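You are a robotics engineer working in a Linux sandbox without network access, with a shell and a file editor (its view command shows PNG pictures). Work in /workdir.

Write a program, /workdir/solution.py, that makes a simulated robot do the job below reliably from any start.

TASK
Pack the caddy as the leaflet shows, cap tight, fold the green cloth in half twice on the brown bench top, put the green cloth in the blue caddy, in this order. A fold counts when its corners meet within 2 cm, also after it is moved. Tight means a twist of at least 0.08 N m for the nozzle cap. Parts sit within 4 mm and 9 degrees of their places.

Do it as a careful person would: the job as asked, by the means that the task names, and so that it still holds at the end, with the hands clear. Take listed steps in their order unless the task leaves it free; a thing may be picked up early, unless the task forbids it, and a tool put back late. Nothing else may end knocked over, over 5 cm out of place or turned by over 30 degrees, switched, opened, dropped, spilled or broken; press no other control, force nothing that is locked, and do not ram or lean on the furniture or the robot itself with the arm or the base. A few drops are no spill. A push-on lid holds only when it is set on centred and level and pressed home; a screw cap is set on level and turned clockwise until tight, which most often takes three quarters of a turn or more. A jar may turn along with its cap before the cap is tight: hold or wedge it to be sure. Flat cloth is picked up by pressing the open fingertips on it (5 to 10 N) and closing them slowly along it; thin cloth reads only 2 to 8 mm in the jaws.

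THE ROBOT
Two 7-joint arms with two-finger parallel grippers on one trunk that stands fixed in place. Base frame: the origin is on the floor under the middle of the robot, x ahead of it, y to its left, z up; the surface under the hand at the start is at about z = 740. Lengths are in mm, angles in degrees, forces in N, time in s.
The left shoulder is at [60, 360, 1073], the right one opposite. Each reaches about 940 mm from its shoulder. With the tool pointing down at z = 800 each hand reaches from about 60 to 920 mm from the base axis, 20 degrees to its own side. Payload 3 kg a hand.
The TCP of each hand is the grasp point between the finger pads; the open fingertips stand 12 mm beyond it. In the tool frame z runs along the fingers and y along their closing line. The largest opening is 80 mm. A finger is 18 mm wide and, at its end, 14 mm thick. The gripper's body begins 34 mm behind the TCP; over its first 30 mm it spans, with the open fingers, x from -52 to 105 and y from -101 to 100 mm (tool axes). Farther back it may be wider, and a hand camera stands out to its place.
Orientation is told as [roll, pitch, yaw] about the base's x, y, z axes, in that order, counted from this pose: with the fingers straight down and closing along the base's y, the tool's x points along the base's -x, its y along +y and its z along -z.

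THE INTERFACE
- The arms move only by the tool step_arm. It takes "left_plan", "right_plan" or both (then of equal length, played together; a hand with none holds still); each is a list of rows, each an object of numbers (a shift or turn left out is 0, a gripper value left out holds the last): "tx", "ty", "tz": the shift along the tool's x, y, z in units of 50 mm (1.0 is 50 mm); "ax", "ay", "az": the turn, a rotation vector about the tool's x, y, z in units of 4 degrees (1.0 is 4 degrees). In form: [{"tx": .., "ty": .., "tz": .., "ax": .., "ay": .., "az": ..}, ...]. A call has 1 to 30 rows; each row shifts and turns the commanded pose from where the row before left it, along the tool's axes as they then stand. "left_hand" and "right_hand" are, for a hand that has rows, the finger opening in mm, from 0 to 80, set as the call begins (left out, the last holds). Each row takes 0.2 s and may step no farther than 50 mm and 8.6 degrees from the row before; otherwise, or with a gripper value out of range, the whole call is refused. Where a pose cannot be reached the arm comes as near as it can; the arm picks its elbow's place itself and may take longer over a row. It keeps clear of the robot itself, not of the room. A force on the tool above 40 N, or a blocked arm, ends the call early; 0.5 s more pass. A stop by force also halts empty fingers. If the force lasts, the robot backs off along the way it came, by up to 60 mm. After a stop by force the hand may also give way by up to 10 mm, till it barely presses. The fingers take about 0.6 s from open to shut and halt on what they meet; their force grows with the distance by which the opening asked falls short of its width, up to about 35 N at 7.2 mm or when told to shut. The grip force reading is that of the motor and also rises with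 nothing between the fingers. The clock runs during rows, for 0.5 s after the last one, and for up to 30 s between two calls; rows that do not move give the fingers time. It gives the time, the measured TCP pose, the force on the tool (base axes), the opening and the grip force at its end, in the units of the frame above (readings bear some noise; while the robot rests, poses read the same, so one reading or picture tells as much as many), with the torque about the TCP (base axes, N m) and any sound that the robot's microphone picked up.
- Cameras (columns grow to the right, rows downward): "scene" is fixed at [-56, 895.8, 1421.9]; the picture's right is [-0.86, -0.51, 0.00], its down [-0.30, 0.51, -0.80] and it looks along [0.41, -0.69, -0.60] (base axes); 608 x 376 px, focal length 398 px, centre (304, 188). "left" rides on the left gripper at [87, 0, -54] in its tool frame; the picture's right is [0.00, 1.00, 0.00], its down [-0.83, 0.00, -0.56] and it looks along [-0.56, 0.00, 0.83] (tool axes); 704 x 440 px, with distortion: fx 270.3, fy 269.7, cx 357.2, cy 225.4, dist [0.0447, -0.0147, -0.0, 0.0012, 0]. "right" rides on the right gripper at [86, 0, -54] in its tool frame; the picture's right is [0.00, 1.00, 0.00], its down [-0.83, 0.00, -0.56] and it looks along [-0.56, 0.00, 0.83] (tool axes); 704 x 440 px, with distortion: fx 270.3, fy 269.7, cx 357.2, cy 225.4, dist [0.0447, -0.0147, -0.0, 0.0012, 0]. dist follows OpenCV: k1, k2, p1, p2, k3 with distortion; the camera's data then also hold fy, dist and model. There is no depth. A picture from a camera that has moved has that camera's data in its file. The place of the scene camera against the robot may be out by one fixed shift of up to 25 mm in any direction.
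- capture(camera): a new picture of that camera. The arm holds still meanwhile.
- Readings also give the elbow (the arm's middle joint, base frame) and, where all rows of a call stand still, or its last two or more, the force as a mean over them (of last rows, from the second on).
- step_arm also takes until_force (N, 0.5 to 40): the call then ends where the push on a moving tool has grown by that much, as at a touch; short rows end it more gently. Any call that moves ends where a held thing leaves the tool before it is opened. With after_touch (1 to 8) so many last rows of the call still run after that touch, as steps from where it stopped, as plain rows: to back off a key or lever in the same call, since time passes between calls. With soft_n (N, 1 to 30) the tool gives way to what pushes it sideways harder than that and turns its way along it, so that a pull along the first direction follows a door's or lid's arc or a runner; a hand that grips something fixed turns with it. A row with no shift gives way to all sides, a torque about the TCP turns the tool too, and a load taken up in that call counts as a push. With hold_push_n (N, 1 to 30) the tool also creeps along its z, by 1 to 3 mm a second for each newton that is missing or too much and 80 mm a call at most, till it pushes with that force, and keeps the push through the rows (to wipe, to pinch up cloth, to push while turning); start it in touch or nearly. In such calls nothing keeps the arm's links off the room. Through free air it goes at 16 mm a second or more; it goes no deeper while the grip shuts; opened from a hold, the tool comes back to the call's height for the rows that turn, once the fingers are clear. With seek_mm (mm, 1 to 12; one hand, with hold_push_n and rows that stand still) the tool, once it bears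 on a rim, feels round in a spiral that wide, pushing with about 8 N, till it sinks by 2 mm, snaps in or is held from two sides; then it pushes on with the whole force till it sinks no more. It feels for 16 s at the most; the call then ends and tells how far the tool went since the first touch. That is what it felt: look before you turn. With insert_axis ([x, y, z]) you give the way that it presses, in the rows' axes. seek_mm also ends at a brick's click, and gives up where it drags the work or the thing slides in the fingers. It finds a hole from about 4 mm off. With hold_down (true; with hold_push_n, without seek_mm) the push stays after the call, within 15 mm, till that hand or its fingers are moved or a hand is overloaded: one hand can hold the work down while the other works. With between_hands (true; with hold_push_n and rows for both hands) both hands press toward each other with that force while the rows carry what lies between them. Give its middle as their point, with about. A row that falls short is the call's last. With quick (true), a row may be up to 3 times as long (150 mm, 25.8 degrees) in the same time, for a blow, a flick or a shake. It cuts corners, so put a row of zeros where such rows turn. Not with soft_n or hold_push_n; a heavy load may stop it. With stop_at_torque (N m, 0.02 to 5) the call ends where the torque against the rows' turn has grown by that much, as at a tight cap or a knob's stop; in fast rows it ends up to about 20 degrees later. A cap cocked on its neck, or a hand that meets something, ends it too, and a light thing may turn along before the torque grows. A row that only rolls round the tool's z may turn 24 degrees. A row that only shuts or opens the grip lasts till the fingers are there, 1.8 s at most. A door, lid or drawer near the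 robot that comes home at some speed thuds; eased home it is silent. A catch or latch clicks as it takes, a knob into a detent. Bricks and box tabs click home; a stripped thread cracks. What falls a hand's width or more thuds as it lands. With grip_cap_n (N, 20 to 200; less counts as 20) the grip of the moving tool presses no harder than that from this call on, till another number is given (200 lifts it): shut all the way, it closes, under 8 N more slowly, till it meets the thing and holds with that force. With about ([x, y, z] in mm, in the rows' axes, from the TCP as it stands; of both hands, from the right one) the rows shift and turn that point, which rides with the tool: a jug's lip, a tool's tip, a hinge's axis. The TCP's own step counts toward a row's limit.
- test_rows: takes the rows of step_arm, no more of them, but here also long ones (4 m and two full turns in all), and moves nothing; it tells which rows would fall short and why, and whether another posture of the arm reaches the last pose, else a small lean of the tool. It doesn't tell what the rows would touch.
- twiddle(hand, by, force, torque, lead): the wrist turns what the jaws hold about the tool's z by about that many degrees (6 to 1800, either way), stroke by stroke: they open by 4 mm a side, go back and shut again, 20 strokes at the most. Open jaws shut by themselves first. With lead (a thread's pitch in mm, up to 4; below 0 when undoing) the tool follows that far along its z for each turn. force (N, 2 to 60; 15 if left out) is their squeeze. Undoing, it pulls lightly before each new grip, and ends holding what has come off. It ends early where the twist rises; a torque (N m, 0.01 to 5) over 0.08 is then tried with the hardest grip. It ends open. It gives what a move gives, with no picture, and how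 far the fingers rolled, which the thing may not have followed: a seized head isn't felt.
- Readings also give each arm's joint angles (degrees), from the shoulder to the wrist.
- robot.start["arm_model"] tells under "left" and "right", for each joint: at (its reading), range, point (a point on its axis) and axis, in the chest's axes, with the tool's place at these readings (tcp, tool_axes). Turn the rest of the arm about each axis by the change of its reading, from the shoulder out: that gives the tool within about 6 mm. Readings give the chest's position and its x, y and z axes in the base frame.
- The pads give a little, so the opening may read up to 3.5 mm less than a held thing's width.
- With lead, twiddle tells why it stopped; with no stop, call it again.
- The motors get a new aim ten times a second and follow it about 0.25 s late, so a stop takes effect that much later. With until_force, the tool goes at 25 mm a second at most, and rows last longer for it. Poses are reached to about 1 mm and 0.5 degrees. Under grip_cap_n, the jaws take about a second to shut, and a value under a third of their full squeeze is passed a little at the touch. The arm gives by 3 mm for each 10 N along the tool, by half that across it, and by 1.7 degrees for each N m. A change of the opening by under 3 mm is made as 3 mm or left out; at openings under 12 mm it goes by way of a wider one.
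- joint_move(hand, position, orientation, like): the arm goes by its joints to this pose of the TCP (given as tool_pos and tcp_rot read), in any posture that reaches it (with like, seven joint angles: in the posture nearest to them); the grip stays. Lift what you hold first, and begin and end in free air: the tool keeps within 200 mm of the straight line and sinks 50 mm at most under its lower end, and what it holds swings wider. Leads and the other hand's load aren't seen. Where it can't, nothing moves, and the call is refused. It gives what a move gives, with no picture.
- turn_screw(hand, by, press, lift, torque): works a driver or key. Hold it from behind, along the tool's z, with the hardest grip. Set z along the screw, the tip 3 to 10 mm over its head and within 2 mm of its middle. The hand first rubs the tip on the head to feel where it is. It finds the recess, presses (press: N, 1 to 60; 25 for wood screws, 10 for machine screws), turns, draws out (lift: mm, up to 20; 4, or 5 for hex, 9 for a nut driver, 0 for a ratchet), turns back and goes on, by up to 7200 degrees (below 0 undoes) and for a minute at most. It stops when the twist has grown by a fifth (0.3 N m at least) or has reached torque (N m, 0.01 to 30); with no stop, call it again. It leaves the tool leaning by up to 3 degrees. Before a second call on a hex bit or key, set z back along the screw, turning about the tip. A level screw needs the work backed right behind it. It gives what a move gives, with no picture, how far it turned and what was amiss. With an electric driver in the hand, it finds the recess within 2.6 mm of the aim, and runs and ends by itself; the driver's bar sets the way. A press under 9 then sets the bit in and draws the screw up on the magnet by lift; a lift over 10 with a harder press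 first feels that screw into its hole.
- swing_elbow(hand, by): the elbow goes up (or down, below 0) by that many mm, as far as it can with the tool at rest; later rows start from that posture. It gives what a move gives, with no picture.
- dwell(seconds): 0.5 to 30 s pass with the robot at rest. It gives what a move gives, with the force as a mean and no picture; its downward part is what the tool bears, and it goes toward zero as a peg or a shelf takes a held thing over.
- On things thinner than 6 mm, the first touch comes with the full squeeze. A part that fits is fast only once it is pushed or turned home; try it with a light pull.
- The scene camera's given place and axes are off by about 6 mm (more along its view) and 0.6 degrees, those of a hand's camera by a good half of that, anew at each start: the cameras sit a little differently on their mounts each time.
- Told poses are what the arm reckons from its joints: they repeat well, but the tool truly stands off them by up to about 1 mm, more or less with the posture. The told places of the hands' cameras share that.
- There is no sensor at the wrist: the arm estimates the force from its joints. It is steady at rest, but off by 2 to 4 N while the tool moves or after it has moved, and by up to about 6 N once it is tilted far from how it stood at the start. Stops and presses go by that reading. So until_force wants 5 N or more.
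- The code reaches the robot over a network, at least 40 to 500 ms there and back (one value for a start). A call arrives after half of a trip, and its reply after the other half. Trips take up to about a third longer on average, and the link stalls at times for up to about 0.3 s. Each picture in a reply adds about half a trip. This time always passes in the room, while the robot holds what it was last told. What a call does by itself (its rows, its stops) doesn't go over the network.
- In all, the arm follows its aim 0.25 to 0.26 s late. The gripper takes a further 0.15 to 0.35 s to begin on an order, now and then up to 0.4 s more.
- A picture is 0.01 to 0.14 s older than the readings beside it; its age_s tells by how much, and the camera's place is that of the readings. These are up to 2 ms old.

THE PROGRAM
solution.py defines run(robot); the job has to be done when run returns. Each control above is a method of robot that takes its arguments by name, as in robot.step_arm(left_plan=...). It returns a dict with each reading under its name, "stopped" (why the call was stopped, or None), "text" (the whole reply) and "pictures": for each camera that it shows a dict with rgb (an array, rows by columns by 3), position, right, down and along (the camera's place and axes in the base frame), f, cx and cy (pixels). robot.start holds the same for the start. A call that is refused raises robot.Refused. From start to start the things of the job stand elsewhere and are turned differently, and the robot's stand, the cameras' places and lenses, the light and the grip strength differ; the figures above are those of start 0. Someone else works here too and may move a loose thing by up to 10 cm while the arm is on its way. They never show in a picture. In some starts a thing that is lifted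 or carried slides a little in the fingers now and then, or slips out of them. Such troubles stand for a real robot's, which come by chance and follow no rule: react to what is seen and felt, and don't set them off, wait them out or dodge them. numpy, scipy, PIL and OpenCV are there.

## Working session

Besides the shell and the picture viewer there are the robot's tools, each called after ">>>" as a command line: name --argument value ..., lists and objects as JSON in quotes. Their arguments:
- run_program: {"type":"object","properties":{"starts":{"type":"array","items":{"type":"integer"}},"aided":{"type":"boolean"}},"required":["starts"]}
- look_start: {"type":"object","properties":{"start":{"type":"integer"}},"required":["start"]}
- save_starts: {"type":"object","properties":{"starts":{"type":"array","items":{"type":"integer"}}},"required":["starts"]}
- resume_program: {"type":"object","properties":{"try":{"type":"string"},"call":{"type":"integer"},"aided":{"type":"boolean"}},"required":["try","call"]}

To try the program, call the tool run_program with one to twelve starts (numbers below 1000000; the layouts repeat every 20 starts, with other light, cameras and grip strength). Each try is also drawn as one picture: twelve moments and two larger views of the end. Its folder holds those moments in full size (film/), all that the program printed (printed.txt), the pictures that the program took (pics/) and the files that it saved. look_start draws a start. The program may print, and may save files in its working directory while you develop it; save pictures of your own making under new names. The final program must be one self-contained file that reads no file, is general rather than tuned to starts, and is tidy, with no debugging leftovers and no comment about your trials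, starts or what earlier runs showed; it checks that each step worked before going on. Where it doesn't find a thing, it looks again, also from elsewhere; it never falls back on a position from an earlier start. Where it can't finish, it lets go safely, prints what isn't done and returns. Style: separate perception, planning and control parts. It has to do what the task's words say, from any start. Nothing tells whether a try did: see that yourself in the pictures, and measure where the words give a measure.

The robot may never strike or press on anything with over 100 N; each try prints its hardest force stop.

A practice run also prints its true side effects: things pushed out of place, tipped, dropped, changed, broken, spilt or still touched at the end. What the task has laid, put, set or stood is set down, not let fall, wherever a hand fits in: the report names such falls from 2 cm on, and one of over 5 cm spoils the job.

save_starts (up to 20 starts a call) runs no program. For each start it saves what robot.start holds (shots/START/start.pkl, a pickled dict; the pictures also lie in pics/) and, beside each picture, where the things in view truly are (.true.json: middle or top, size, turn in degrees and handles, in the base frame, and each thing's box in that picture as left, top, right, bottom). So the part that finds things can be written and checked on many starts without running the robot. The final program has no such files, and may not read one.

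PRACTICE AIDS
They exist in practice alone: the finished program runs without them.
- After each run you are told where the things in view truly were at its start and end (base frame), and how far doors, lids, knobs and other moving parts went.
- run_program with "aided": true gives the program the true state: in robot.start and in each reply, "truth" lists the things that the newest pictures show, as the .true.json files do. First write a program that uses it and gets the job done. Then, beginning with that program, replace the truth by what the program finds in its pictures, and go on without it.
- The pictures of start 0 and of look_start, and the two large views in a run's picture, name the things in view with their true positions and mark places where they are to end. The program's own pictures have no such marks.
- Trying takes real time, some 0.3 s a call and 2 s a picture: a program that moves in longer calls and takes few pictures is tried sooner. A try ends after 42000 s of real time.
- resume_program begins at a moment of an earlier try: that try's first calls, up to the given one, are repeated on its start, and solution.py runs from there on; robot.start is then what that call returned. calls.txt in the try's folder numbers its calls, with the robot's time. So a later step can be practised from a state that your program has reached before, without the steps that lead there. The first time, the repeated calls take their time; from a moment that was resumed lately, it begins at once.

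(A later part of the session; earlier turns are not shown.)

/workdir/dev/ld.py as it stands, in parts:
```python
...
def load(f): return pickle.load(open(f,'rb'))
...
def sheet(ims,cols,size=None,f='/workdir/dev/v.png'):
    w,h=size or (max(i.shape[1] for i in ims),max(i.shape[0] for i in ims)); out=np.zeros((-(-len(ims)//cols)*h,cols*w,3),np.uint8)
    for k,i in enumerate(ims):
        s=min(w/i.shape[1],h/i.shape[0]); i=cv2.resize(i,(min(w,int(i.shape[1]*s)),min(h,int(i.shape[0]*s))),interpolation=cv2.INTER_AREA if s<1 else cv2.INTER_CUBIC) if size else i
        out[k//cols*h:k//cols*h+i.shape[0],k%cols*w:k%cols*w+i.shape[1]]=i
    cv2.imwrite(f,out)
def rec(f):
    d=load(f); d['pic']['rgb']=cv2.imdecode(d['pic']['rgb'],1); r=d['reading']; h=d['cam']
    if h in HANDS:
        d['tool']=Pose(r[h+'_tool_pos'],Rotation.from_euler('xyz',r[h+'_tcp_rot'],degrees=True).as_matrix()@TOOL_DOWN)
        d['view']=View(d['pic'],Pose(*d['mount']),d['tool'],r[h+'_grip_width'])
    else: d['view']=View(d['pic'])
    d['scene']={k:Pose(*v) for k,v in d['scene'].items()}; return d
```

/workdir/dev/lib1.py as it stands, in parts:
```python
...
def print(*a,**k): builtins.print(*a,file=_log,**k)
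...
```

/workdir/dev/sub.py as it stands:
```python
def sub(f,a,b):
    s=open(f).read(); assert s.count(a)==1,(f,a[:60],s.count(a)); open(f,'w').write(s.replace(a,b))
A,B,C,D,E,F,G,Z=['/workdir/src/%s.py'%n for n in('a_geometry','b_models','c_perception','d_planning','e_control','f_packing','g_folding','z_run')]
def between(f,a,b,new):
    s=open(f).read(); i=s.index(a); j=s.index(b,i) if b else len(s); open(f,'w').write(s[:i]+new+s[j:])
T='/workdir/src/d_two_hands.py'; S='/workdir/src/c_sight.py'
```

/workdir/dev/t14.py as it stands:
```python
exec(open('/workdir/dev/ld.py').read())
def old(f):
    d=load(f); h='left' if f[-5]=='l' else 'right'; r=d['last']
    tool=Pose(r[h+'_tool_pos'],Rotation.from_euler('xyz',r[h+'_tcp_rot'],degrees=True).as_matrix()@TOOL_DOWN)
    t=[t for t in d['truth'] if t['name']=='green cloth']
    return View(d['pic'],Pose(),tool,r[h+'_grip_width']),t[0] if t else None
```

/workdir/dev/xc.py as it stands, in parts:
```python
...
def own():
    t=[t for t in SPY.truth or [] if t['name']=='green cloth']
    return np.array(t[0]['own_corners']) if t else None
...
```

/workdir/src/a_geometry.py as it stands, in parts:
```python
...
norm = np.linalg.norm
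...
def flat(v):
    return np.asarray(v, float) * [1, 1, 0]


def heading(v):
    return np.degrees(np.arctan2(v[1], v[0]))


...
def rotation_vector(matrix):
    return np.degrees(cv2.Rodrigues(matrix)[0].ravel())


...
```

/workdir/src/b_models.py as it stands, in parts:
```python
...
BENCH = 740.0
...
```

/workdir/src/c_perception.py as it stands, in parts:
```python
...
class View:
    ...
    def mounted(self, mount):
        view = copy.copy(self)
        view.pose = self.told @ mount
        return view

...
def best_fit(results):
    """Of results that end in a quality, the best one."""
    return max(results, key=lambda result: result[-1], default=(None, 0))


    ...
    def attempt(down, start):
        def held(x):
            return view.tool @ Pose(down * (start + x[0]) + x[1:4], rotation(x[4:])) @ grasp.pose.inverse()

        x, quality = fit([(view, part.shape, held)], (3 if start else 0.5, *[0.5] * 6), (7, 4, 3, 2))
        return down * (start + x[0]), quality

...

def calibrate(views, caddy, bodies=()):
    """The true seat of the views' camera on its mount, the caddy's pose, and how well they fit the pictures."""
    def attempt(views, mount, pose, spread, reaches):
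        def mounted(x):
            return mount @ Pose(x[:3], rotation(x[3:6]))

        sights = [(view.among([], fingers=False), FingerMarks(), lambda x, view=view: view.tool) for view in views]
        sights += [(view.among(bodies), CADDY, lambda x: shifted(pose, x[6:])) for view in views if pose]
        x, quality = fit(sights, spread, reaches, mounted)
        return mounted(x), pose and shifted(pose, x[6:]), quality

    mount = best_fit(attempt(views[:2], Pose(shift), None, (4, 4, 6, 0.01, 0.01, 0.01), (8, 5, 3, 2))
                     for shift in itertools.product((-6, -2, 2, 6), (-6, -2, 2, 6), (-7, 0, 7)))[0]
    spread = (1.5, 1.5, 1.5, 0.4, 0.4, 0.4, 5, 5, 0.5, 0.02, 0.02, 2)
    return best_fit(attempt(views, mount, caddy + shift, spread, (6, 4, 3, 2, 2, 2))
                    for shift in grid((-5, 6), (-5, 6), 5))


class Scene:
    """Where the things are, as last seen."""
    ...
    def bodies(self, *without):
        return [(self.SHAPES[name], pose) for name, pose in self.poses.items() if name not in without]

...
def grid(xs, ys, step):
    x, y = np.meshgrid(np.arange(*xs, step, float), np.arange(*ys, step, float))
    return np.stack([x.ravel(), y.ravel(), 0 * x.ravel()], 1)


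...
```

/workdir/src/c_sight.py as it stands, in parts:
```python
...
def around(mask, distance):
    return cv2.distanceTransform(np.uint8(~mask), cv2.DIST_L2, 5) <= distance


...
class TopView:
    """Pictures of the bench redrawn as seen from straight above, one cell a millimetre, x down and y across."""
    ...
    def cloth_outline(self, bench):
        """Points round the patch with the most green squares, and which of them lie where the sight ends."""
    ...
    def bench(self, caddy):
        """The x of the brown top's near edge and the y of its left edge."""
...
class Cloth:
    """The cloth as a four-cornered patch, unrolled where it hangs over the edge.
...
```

```bash
cd /workdir && for s in 241 243 245 246 249 252 254 255; do echo "-- $s"; grep -E "^(find_cloth|second_fold|shoves)" runs/046_start$s/log.txt | grep -v "size \[4... *3" | sed -E 's/np.float64//g; s/ +/ /g; s/, /,/g; s/full [0-9.]+//; s/\[[0-9.]+s\]//' | head -5 | cut -c1-230; done
```

```text
-- 241
find_cloth size [404.9 325.1]  centre [628.7 310.6] head 3.1 err [[-4,0],[-2,5],[-2,-4],[1,0]] own [[418,458,741],[441,138,741],[843,162,741],[820,482,741]] 
find_cloth size [407.6 163.8]  centre [603.7 179.2] head -1.3 err [[-2,-6],[-1,-4]] own [[397,105,741],[403,100,742],[805,100,743],[799,102,741]] FOLD1 [[6,-5],[6,-2]] 
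second_fold c24 n150 [135. 295.] r17(-89,-45)[688 154 765] l7(90,-45)[688 276 765] 
shoves c0 left (-1,0)->(1,0) to [566. 221. 0.] 1 
shoves c0 left (0,0)->(0,0) to [563. 214. 0.] -1 
-- 243
find_cloth size [404.5 324.7]  centre [591.6 298.7] head 10.1 err [[1,0],[-1,3],[3,-1],[2,3]] own [[363,421,741],[421,105,741],[818,174,741],[759,490,741]] 
find_cloth size [408.5 164.2]  centre [558.2 180. ] head -0.9 err [[-4,-3],[2,-2]] own [[349,107,741],[354,101,741],[757,100,743],[752,103,741]] FOLD1 [[5,-3]] 
second_fold c35 n150 [150. 310.] r20(-89,-45)[677 169 765] l14(90,-45)[677 291 765] 
shoves c0 left (0,0)->(0,0) to [520. 236. 0.] 1 
find_cloth size [404. 164.]  centre [522.7 231.9] head 1.1 err [[-2,-3],[2,-1]] own [[322,153,729],[326,147,735],[720,157,743],[714,159,741]] FOLD1 [[4,-6],[6,-2]] 
-- 245
find_cloth size [403.9 324.6]  centre [597.8 251.4] head 15.0 err [[0,0],[-1,3],[1,-2],[2,1]] own [[360,354,741],[446,44,741],[835,148,741],[748,458,741]] 
find_cloth size [408. 163.4]  centre [556.5 129.6] head -0.6 err [[-5,-3],[2,-4]] own [[350,54,741],[354,50,742],[756,53,743],[751,56,741]] FOLD1 [[4,-4],[5,-3]] 
second_fold c35 n150 [160. 320.] r23(-90,-45)[676 179 765] l12(90,-45)[676 301 765] 
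shoves c0 left (0,0)->(0,0) to [519. 246. 0.] 1 
find_cloth size [401.9 164.2]  centre [521.5 237.9] head -0.4 err [[-2,-4],[2,-3]] own [[321,163,728],[324,159,734],[715,160,743],[711,164,741]] FOLD1 [[3,-4],[4,-4]] 
-- 246
find_cloth size [404.4 324.9]  centre [567.6 367.9] head -7.4 err [[-2,0],[1,3],[0,-3],[3,0]] own [[386,553,741],[349,234,741],[748,183,741],[785,502,741]] 
shoves c0 left (-81,0)->(-81,0) to [579. 295. 0.] -7 
second_fold c38 n150 [170. 330.] r28(-90,-45)[676 189 765] l10(90,-45)[676 311 765] 
shoves c0 left (0,0)->(1,0) to [519. 256. 0.] 1 
find_cloth size [405.1 163.7]  centre [522.8 253.7] head 1.8 err [[-3,-2],[1,-3]] own [[322,173,730],[327,166,737],[723,183,743],[717,184,741]] FOLD1 [[5,-7],[6,-1]] 
-- 249
find_cloth size [404.1 325.2]  centre [570.9 141.2] head -5.3 err [[0,-3],[1,1],[1,-4],[2,-1]] own [[383,322,741],[356,2,741],[757,-37,741],[784,284,741]] 
find_cloth size [409. 164.1]  centre [577. 112.] head -0.5 err [[-7,-4],[2,-6]] own [[368,39,741],[375,33,742],[777,37,743],[770,36,741]] FOLD1 [[7,-6],[7,1]] 
second_fold c37 n150 [156. 316.] r21(-90,-45)[676 175 765] l15(90,-34)[676 297 765] 
shoves c0 left (0,0)->(1,0) to [519. 243. 0.] 1 
find_cloth size [400.8 164.4]  centre [520.8 239.7] head 0.9 err [[0,-4],[2,-4]] own [[320,163,724],[325,158,732],[716,165,743],[709,165,741]] FOLD1 [[5,-5],[7,0]] 
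-- 252
find_cloth size [404.2 324.8]  centre [535.4 328.5] head -7.6 err [[1,-1],[1,2],[2,-3],[4,1]] own [[354,515,741],[314,196,741],[713,142,741],[752,461,741]] 
find_cloth size [407.2 163.5]  centre [510.5 178.2] head -0.1 err [[-4,-2],[2,-4]] own [[302,102,741],[308,97,742],[710,102,743],[704,108,741]] FOLD1 [[6,-5],[6,-6]] 
second_fold c51 n150 [225. 385.] r40(-90,-45)[625 244 765] l11(90,-45)[628 366 765] 
shoves c6 right (0,0)->(1,0) to [471. 311. 0.] 1 
find_cloth size [402.8 163.3]  centre [473.1 303.8] head 0.3 err [[-1,-4],[3,-3]] own [[272,227,729],[276,223,736],[667,228,743],[662,233,741]] FOLD1 [[4,-4],[5,-5]] 
-- 254
find_cloth size [403.7 324.7]  centre [663.7 201. ] head -5.6 err [[-1,-2],[0,2],[0,-3],[0,0]] own [[478,382,741],[449,62,741],[850,22,741],[879,342,741]] 
second_fold c21 n150 [ 85. 245.] r14(-89,-45)[707 104 765] l7(90,-45)[707 226 765] 
shoves c0 left (0,0)->(1,0) to [620. 173. 0.] 1 
find_cloth size [401.8 163.6]  centre [621.7 167.7] head 1.1 err [[-1,-3],[1,-3]] own [[421,90,725],[426,84,733],[819,94,743],[812,95,741]] FOLD1 [[5,-6],[7,-1]] 
shoves c0 left (1,0)->(0,0) to [617. 162. 0.] -1 
-- 255
find_cloth size [404.7 325.2]  centre [623.8 322.2] head -7.9 err [[5,0],[4,3],[6,-2],[7,2]] own [[440,509,741],[398,190,741],[797,134,741],[838,453,741]] 
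find_cloth size [409. 163.6]  centre [612. 230.7] head -0.3 err [[-3,-1],[7,-4]] own [[398,156,741],[407,149,742],[807,154,743],[799,153,741]] FOLD1 [[9,-7],[8,1]] 
second_fold c41 n150 [186. 346.] r32(-89,-45)[661 205 765] l9(90,-45)[661 327 765] 
shoves c0 left (0,0)->(1,0) to [574. 272. 0.] 1 
find_cloth size [403. 163.9]  centre [575.3 270.1] head 2.0 err [[4,-1],[7,-3]] own [[372,190,722],[377,183,732],[769,198,743],[762,197,741]] FOLD1 [[5,-7],[7,1]] 
```

```bash
cd /workdir && sed -n 1,193p src/c_perception.py; cat dev/t15.py
```

```text
# ======================================================================================
# Perception
# ======================================================================================

BENCH_CHROMA = (0.21, 0.13)
COLOURS = {"red": ((0.7, 0.02), (1.7, 0.35), 0.15), "orange": ((0.57, 0.68), (0.74, 1.0), 0.08),
           "yellow": ((0.25, 0.85), (0.37, 1.8), 0.12), "wood": ((0.13, 0.21), (0.5, 0.75), 0.05),
           "white": ((-0.02, -0.02), (0.13, 0.16), 0.04), "bench": ((-0.04, -0.05), (0.4, 0.3), 0.045)}


class View:
    """A picture from a hand's camera, and the bodies (shape, pose) that block part of it."""

    def __init__(self, picture, mount, tool, opening):
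        self.rgb, self.tool = picture["rgb"].astype(np.float32), tool
        self.told = Pose(picture["position"], np.array([picture[k] for k in ("right", "down", "along")]).T)
        self.pose = self.told @ mount
        self.focal = vec(picture["f"], picture.get("fy", picture["f"]))
        self.centre = vec(picture["cx"], picture["cy"]) - 0.5
        self.lens = np.array(picture.get("dist", np.zeros(5)), float)
        self.blockers, self.maps = [(finger_shape(round(opening)), tool)], {}
        levels = np.log(cv2.GaussianBlur(self.rgb, (0, 0), 0.8) + 6)
        self.chroma = levels[..., :2] - levels[..., 1:]

    def mounted(self, mount):
        view = copy.copy(self)
        view.pose = self.told @ mount
        return view

    def among(self, bodies, fingers=True):
        view = copy.copy(self)
        view.blockers = self.blockers * fingers + list(bodies)
        return view

    def pixels(self, points, pose=None):
        local = (pose or self.pose).inverse() @ points
        depth = np.maximum(local[..., 2], 1e-3)
        x, y = (np.clip(local[..., k] / depth, -1.6, 1.6) for k in (0, 1))
        k1, k2, p1, p2, k3 = self.lens
        r = x * x + y * y
        gain = 1 + r * (k1 + r * (k2 + r * k3))
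        bent = [x * gain + 2 * p1 * x * y + p2 * (r + 2 * x * x), y * gain + 2 * p2 * x * y + p1 * (r + 2 * y * y)]
        return np.stack(bent, -1) * self.focal + self.centre

    def on_level(self, pixels, z):
        """Where the sight lines of the pixels meet the height z."""
        pixels = np.asarray(pixels, float)
        plain = cv2.undistortPoints(((pixels - self.centre) / self.focal).reshape(-1, 1, 2), np.eye(3), self.lens)
        rays = np.c_[plain[:, 0], np.ones(len(plain))] @ self.pose.R.T
        points = self.pose.p + rays * ((z - self.pose.p[2]) / np.minimum(rays[:, 2:], -1e-3))
        return points.reshape(pixels.shape[:-1] + (3,))

    def within(self, pixels, margin=3):
        return ((pixels >= margin) & (pixels <= np.array(self.rgb.shape[1::-1]) - 1 - margin)).all(-1)

    def sample(self, pixels, image=None):
        """Values of the picture, or of a map of it, at a table of pixels."""
        image = self.rgb if image is None else image
        return cv2.remap(image, pixels.astype(np.float32), None, cv2.INTER_LINEAR, borderMode=cv2.BORDER_REPLICATE)

    def tint(self, colour):
        """A map of how well the pixels agree with a colour."""
        if colour not in self.maps:
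            start, end, width = map(np.float32, COLOURS[colour])
            offset, span = self.chroma - start, end - start
            offset -= np.clip(offset @ span / (span @ span), 0, 1)[..., None] * span
            self.maps[colour] = np.exp(-(offset ** 2).sum(2) / (2 * width ** 2))
        return self.maps[colour]

    def edge_map(self, radius):
        """For eight directions, maps of where a lone edge of that direction lies within the radius."""
        if radius not in self.maps:
            levels = np.log(cv2.GaussianBlur(self.rgb, (0, 0), 0.9) + 20)
            gx, gy = (cv2.Sobel(levels, cv2.CV_32F, *order) / 8 for order in ((1, 0), (0, 1)))
            across = np.array([norm(gy * np.cos(a) - gx * np.sin(a), axis=2) for a in np.arange(8) * np.pi / 8])
            edges = np.clip(across / 0.05 - 0.4, 0, 1) * (across > 0.9 * across.max(0))
            disc = cv2.getStructuringElement(cv2.MORPH_ELLIPSE, (2 * radius + 1,) * 2)
            edges = np.array([cv2.GaussianBlur(cv2.dilate(np.float32(e), disc), (0, 0), radius) for e in edges])
            self.maps[radius] = np.float16(edges - edges.mean(0))
        return self.maps[radius]

    def shows(self, points):
        seen = self.within(self.pixels(points))
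        for shape, pose in self.blockers:
            if seen.any():
                into = pose.inverse()
                seen[seen] = ~shape.hides(into @ points[seen], into @ self.pose.p, depth=-1)
        return seen


Match = namedtuple("Match", "points targets normals weights found")


def match_edges(view, shape, pose, reach):
    """For each visible edge sample of the shape, the likeliest edge in the picture within reach pixels."""
    edges = shape.visible_edges(pose.inverse() @ view.pose.p)
    seen = view.shows(pose @ edges.points)
    points, tangents, weights = edges.points[seen], edges.tangents[seen], edges.weights[seen]
    if not len(points):
        return Match(points, np.zeros((0, 2)), np.zeros((0, 2)), weights, weights)
    spots = view.pixels(pose @ points)
    along = view.pixels(pose @ (points + tangents)) - spots
    weights = weights * np.minimum(norm(along, axis=1), 1)
    along = unit(along)
    normals = along[:, ::-1] * [1, -1]
    offsets = np.arange(-reach - 1.5, reach + 1.6, 0.5)
    lines = spots[:, None] + offsets[:, None] * normals[:, None]
    colours = np.mean([view.sample(lines + along[:, None] * k) for k in (-1.5, -0.5, 0.5, 1.5)], axis=0)
    slope = norm(colours[:, 4:] + colours[:, 3:-1] - colours[:, 1:-3] - colours[:, :-4], axis=2) / 2
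    left, middle, right = slope[:, :-2], slope[:, 1:-1], slope[:, 2:]
    offsets = offsets[3:-3]
    merit = (middle >= left) * (middle > right) * middle * np.exp(-0.7 * (offsets / reach) ** 2)
    row, best = np.arange(len(points)), merit.argmax(1)
    left, middle, right = left[row, best], middle[row, best], right[row, best]
    offset = offsets[best] + np.clip(0.25 * (right - left) / np.maximum(2 * middle - left - right, 1e-3), -0.3, 0.3)
    level = norm(colours.mean(1), axis=1)
    found = np.clip((merit[row, best] / (level * 0.05 + 3) - 0.6) / 1.4, 0, 1)
    return Match(points, spots + offset[:, None] * normals, normals, weights, found)


def misses(view, match, pose, camera=None):
    return ((view.pixels(pose @ match.points, camera) - match.targets) * match.normals).sum(1)


def fit(sights, spread, reaches, mounted=None):
    """Parameters x, of the given prior spread, for which each sight (view, shape, posed(x)) fits the picture's edges.

    With mounted(x), the camera's offset on its mount is fitted too. Also gives the share of edges found.
    """
    x, spread = np.zeros(len(spread)), np.array(spread, float)

    def residuals(x):
        return np.concatenate([misses(view, match, posed(x), mounted and view.told @ mounted(x))
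                               for (view, _, posed), match in zip(sights, matches)])

    for reach in reaches:
        for view, _, _ in sights if mounted else ():
            view.pose = view.told @ mounted(x)
        matches = [match_edges(view, shape, posed(x), reach) for view, shape, posed in sights]
        weights, found = (np.concatenate([getattr(m, name) for m in matches]) for name in ("weights", "found"))
        error = residuals(x)
        slopes = np.stack([(residuals(x + step) - error) / 0.01 for step in np.eye(len(x)) * 0.01], 1)
        step = np.zeros(len(x))
        for scale in (reach, reach / 2, reach / 3, reach / 4):
            trust = weights * found / (1 + ((error + slopes @ step) / scale) ** 2) ** 2
            step = -np.linalg.solve(slopes.T * trust @ slopes + np.diag(spread ** -2),
                                    slopes.T * trust @ error + x / spread ** 2)
        x = x + step
    hits = weights * found * np.exp(-(residuals(x) / 1.2) ** 2)
    return x, hits.sum() / (weights.sum() + 3)


def best_fit(results):
    """Of results that end in a quality, the best one."""
    return max(results, key=lambda result: result[-1], default=(None, 0))


def shifted(pose, x):
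    """The pose moved by x[:3] and turned about its own place by x[3:], in base axes."""
    return Pose(pose.p + x[:3], rotation(x[3:6]) @ pose.R)


def slid(pose, x):
    """The pose moved and turned on its support."""
    return shifted(pose, vec(x[0], x[1], 0, 0, 0, x[2]))


RESTING, SLOTTED, LOOSE = (8, 8, 0.3, 0.1, 0.1, 8), (2, 2, 0.3, 0.1, 0.1, 0.2), (8, 8, 4, 4, 4, 8)
LEANING = (8, 8, 8, 12, 12, 12)


def refine(views, shape, pose, reaches=(5, 3, 2, 2), spread=RESTING):
    """A pose fitted to the pictures, and the share of edges found."""
    x, quality = fit([(view, shape, lambda x: shifted(pose, x)) for view in views], spread, reaches)
    return shifted(pose, x), quality


def refine_grasp(view, part, grasp, earlier):
    """The grasp, amended if the picture shows that the part has slid down since the tool stood at the earlier pose."""
    def attempt(down, start):
        def held(x):
            return view.tool @ Pose(down * (start + x[0]) + x[1:4], rotation(x[4:])) @ grasp.pose.inverse()

        x, quality = fit([(view, part.shape, held)], (3 if start else 0.5, *[0.5] * 6), (7, 4, 3, 2))
        return down * (start + x[0]), quality

    downs = [unit(earlier.toward(view.tool, share).R[2] * (-1, 0, -1)) for share in (1, 0.5, 0)]
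    slide, quality = best_fit(attempt(down, start) for down in downs for start in (5, 10, 15, 20))
    slid_down = norm(slide) > 4.5 and quality > max(attempt(downs[0], 0)[1] + 0.1, 0.5)
    return grasp._replace(pose=grasp.pose @ Pose(-slide)) if slid_down else grasp


exec(open('/workdir/dev/t14.py').read())
LAY=[(420,-60),(570,-110),(570,-110),(520,-110),(470,-160),(520,-160),(520,-60),(470,-210),(520,-110),(520,-210),(570,-210),(570,-210),(470,-110),(570,-160),(620,-160),(570,-60),(470,-110),(520,-210),(470,-110),(520,-160)]
ims=[]
def test(tag,v,t,n,bench=False):
    cx,cy=LAY[n%20]; t0=time.time(); T=TopView([v]); o,cut=T.cloth_outline(Bench(cx-175,0))
    if not len(o): print(tag,'none'); return
    c=Cloth(T,o,X,Bench(cx-175,0)); own=np.array(t['own_corners'])*[1,1,0]
    e=[(p-own[norm(own-p,axis=1).argmin()])[:2].round().astype(int).tolist() for p in c.corners.values() if norm(own-p,axis=1).min()<25]
    b=''
    if bench:
        try: b=np.array(T.bench(Pose((cx,cy,740))))-(cx-175,cy+645)
        except Trouble as x: b=x
    print(tag,'cut',cut.sum(),c.size.round(),round(c.fullness,2),e,b,'%.1fs'%(time.time()-t0))
    im=cv2.cvtColor(np.uint8(T.brightness),cv2.COLOR_GRAY2BGR); q=np.int32(o-T.ORIGIN); im[q[:,0],q[:,1]]=(0,0,255)
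    for p in c.corners.values(): cv2.circle(im,tuple(np.int32(p-T.ORIGIN)[1::-1].tolist()),3,(0,255,0),-1)
    lo=np.maximum(q.min(0)-25,0); hi=q.max(0)+25; ims.append(im[lo[0]:hi[0],lo[1]:hi[1]])
for f in sorted(glob.glob('runs/036_start*/v00[78].pkl'))[:8]:
    d=rec(f); t=[t for t in d['truth'] if t['name']=='green cloth']
    if t: test(f[5:],d['view'],t[0],int(f[14:17]),True)
for f in sorted(glob.glob('runs/032_start*/[e][lr].pkl')+glob.glob('runs/032_start*/b[lr].pkl')+glob.glob('runs/032_start*/d1[lr].pkl')+glob.glob('runs/032_start*/g2l.pkl'))[:16]:
    v,t=old(f); test(f[5:],v,t,int(f.split('/')[1][9:]))
sheet(ims,8,(200,260))
```

```bash
cd /workdir && cat > /tmp/e.py <<'EOF'
exec(open('/workdir/dev/sub.py').read())
sub(C,'''def calibrate(views, caddy, bodies=()):
    """The true seat of the views' camera on its mount, the caddy's pose, and how well they fit the pictures."""
''','''def calibrate(views, caddy, bodies=(), doubt=(5, 5, 0.5, 0.02, 0.02, 2)):
    """The true seat of the views' camera on its mount, the caddy's pose, and how well they fit the pictures."""
''')
sub(C,'''    spread = (1.5, 1.5, 1.5, 0.4, 0.4, 0.4, 5, 5, 0.5, 0.02, 0.02, 2)
    return best_fit(attempt(views, mount, caddy + shift, spread, (6, 4, 3, 2, 2, 2))
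                    for shift in grid((-5, 6), (-5, 6), 5))
''','''    return best_fit(attempt(views, mount, caddy + shift, (1.5, 1.5, 1.5, 0.4, 0.4, 0.4, *doubt), (6, 4, 3, 2, 2, 2))
                    for shift in grid((-5, 6), (-5, 6), 5) if abs(shift).max() <= doubt[0])
''')
EOF
python3 /tmp/e.py; grep -n "def grid" -A5 src/*.py
cat > dev/t17.py <<'EOF'
exec(open('/workdir/dev/ld.py').read())
class Trouble(Exception): pass
LAY=[(420,-60),(570,-110),(570,-110),(520,-110),(470,-160),(520,-160),(520,-60),(470,-210),(520,-110),(520,-210),(570,-210),(570,-210),(470,-110),(570,-160),(620,-160),(570,-60),(470,-110),(520,-210),(470,-110),(520,-160)]
for run in sorted(glob.glob('runs/046_start*')):
    ds=[rec(f) for f in sorted(glob.glob(run+'/v*.pkl'))[:9]]; n=int(run[-3:])%20; cx,cy=LAY[n]
    cal=[d for d in ds if d['cam']=='left' and 'prepare' in d['where']]; fc=[d for d in ds if 'find_cloth' in d['where']][0]
    sc=Scene(); sc.poses=cal[0]['scene']; cd=sc.poses['caddy']; own=flat([t for t in fc['truth'] if t['name']=='green cloth'][0]['own_corners'])
    print(run[-3:],'right caddy err',cd.p[:2]-(cx,cy),round(heading(cd.R[:,0]),2))
    for doubt in ((5, 5, 0.5, 0.02, 0.02, 2),(.3,.3,.3,.02,.02,.05),(.1,.1,.1,.01,.01,.01)):
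        m,seen,q=calibrate([d['view'] for d in cal[:2]],cd,sc.bodies('caddy','leaflet'),doubt)
        b=TopView([cal[2]['view'].mounted(m)],BENCH).bench(cd); T=TopView([fc['view'].mounted(m)]); o,cut=T.cloth_outline(b); c=Cloth(T,o,X,b)
        e=np.array([(p-own[norm(own-p,axis=1).argmin()])[:2] for p in c.corners.values()])
        print('    q%.2f'%q,'edge',np.array(b)-(cx-175,cy+645),'cloth',e.mean(0),m.p,rotation_vector(m.R))
EOF
OMP_NUM_THREADS=1 timeout 550 python3 dev/t17.py
```

```text
src/c_perception.py:298:def grid(xs, ys, step):
src/c_perception.py-299-    x, y = np.meshgrid(np.arange(*xs, step, float), np.arange(*ys, step, float))
src/c_perception.py-300-    return np.stack([x.ravel(), y.ravel(), 0 * x.ravel()], 1)
src/c_perception.py-301-
src/c_perception.py-302-
src/c_perception.py-303-def chunks(points, size=1500):
241 right caddy err [ 0.53 -0.41] -0.09
    q0.83 edge [-4. 14.] cloth [-1.78  0.59] [ 3.47 -0.24 -3.28] [-0.14 -0.02  0.51]
    q0.80 edge [-1. 11.] cloth [ 0.46 -1.07] [ 2.54 -0.58 -3.16] [-0.34  0.36  0.3 ]
    q0.78 edge [-1. 11.] cloth [ 0.56 -1.65] [ 2.51 -0.71 -3.09] [-0.43  0.38  0.3 ]
243 right caddy err [ 0.08 -0.12] 0.04
    q0.86 edge [ 0. 15.] cloth [1.35 1.23] [-1.16  0.23 -5.66] [0.26 0.06 0.04]
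    q0.85 edge [ 0. 14.] cloth [1.43 0.55] [-1.24  0.13 -5.46] [0.18 0.07 0.06]
    q0.83 edge [ 0. 13.] cloth [1.56 0.18] [-1.65  0.31 -4.91] [0.17 0.13 0.07]
244 right caddy err [-0.12  0.27] 0.07
    q0.84 edge [-4. 13.] cloth [-2.12 -0.14] [-0.19 -0.98 -2.08] [-0.3  -0.01  0.37]
    q0.82 edge [-1. 13.] cloth [-0.69  0.15] [-1.15 -0.94 -2.28] [-0.28  0.3   0.07]
    q0.81 edge [-1. 13.] cloth [-0.29  0.12] [-1.25 -0.96 -2.29] [-0.28  0.36  0.06]
245 right caddy err [-0.4  -0.11] -0.07
    q0.90 edge [ 0. 13.] cloth [0.5  0.42] [ 2.58 -1.39 -6.14] [-0.33 -0.3   0.12]
    q0.89 edge [-1. 13.] cloth [0.54 0.23] [ 2.57 -1.43 -6.11] [-0.35 -0.29  0.13]
    q0.89 edge [-1. 13.] cloth [0.56 0.05] [ 2.58 -1.45 -6.08] [-0.37 -0.29  0.13]
246 right caddy err [ 0.44 -0.46] -0.13
    q0.83 edge [-1. 14.] cloth [ 0.56 -0.05] [1.68 0.29 1.5 ] [0.14 0.18 0.46]
    q0.81 edge [ 0. 12.] cloth [ 1.2  -0.92] [1.82 0.48 2.08] [0.07 0.25 0.4 ]
    q0.78 edge [ 0. 11.] cloth [ 1.69 -1.76] [0.76 0.38 2.69] [-0.01  0.38  0.47]
249 right caddy err [0.81 1.04] 0.0
    q0.82 edge [-1. 12.] cloth [ 0.86 -1.54] [-2.07 -1.29  3.84] [-0.25 -0.1  -0.2 ]
    q0.79 edge [ 1. 14.] cloth [ 2.37 -0.33] [-2.45 -1.13  3.7 ] [-0.11  0.11 -0.21]
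    q0.73 edge [ 2. 16.] cloth [3.24 0.63] [-2.68 -0.97  3.51] [ 0.01  0.23 -0.23]
252 right caddy err [-1.5   0.18] -0.02
    q0.86 edge [ 1. 14.] cloth [ 2.19 -0.05] [ 2.2  -1.69  8.41] [0.17 0.13 0.07]
    q0.84 edge [ 0. 14.] cloth [0.76 0.49] [ 2.53 -1.63  8.37] [ 0.23 -0.05  0.03]
    q0.80 edge [-1. 14.] cloth [-0.33  0.81] [ 2.78 -1.72  8.29] [ 0.26 -0.17 -0.05]
253 right caddy err [0.38 0.69] -0.01
    q0.81 edge [-1. 13.] cloth [-0.56 -0.48] [ 2.    0.91 -2.47] [ 0.02 -0.11 -0.06]
    q0.81 edge [ 0. 12.] cloth [ 0.72 -0.71] [ 1.76  0.78 -2.45] [-0.04  0.02 -0.04]
    q0.78 edge [ 1. 12.] cloth [ 1.24 -1.19] [ 1.65  0.67 -2.47] [-0.07  0.08 -0.01]
254 right caddy err [0.49 0.33] -0.06
    q0.88 edge [ 0. 13.] cloth [-0.29 -0.99] [0.15 3.78 0.71] [ 0.37  0.29 -0.05]
    q0.88 edge [ 1. 13.] cloth [ 0.84 -1.12] [-0.17  3.74  0.7 ] [ 0.35  0.44 -0.08]
    q0.88 edge [ 1. 13.] cloth [ 1.47 -1.15] [-0.26  3.72  0.64] [ 0.35  0.5  -0.05]
255 right caddy err [-0.69  0.71] 0.16
    q0.82 edge [ 4. 15.] cloth [5.52 0.7 ] [-1.13  0.88  4.37] [-0.02 -0.07 -0.37]
    q0.74 edge [ 1. 18.] cloth [2.47 2.87] [-0.8   1.49  3.97] [ 0.28 -0.37 -0.63]
    q0.73 edge [ 0. 18.] cloth [1.62 3.58] [-0.52  1.9   4.03] [ 0.4  -0.48 -0.69]
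```

```bash
cd /workdir && cat > dev/t18.py <<'EOF'
exec(open('/workdir/dev/ld.py').read())
ims=[]
for run in sorted(glob.glob('runs/046_start*')):
    last=None
    for f in sorted(glob.glob(run+'/v*.pkl')):
        w=load(f)['where']
        if 'find_cloth' in w: last=f
        if 'clamp>confirm' in w:
            d=rec(f); a=TopView([rec(last)['view']],BENCH+3); b=TopView([d['view']],BENCH+3); p=d['tool'].p+(100,66,0)
            x,y=(p-a.ORIGIN)[:2].astype(int)-150; x=max(x,0)
            print(f,[(round(around(a.green,t)[b.green&a.seen].mean(),2)) for t in (4,6,8)],(b.green&a.seen).sum())
            im=np.uint8(np.dstack([a.green*255,b.green*255,b.seen*80]))[x:x+400,y:y+300]; ims+=[im,np.uint8(d['view'].rgb[...,::-1])]
sheet(ims[:8],4,(400,330))
EOF
OMP_NUM_THREADS=1 timeout 550 python3 dev/t18.py
```

```text
runs/046_start243/v013.pkl [np.float64(0.78), np.float64(0.85), np.float64(0.91)] 4745
runs/046_start243/v015.pkl [np.float64(0.78), np.float64(0.86), np.float64(0.92)] 4828
runs/046_start246/v015.pkl [np.float64(0.83), np.float64(0.9), np.float64(0.95)] 6412
runs/046_start252/v013.pkl [np.float64(0.73), np.float64(0.8), np.float64(0.86)] 5793
runs/046_start253/v013.pkl [np.float64(0.76), np.float64(0.83), np.float64(0.9)] 4846
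runs/046_start254/v013.pkl [np.float64(0.72), np.float64(0.8), np.float64(0.86)] 6277
runs/046_start254/v015.pkl [np.float64(0.72), np.float64(0.79), np.float64(0.86)] 6340
runs/046_start255/v013.pkl [np.float64(0.78), np.float64(0.85), np.float64(0.9)] 8333
runs/046_start255/v015.pkl [np.float64(0.79), np.float64(0.85), np.float64(0.9)] 8448
```

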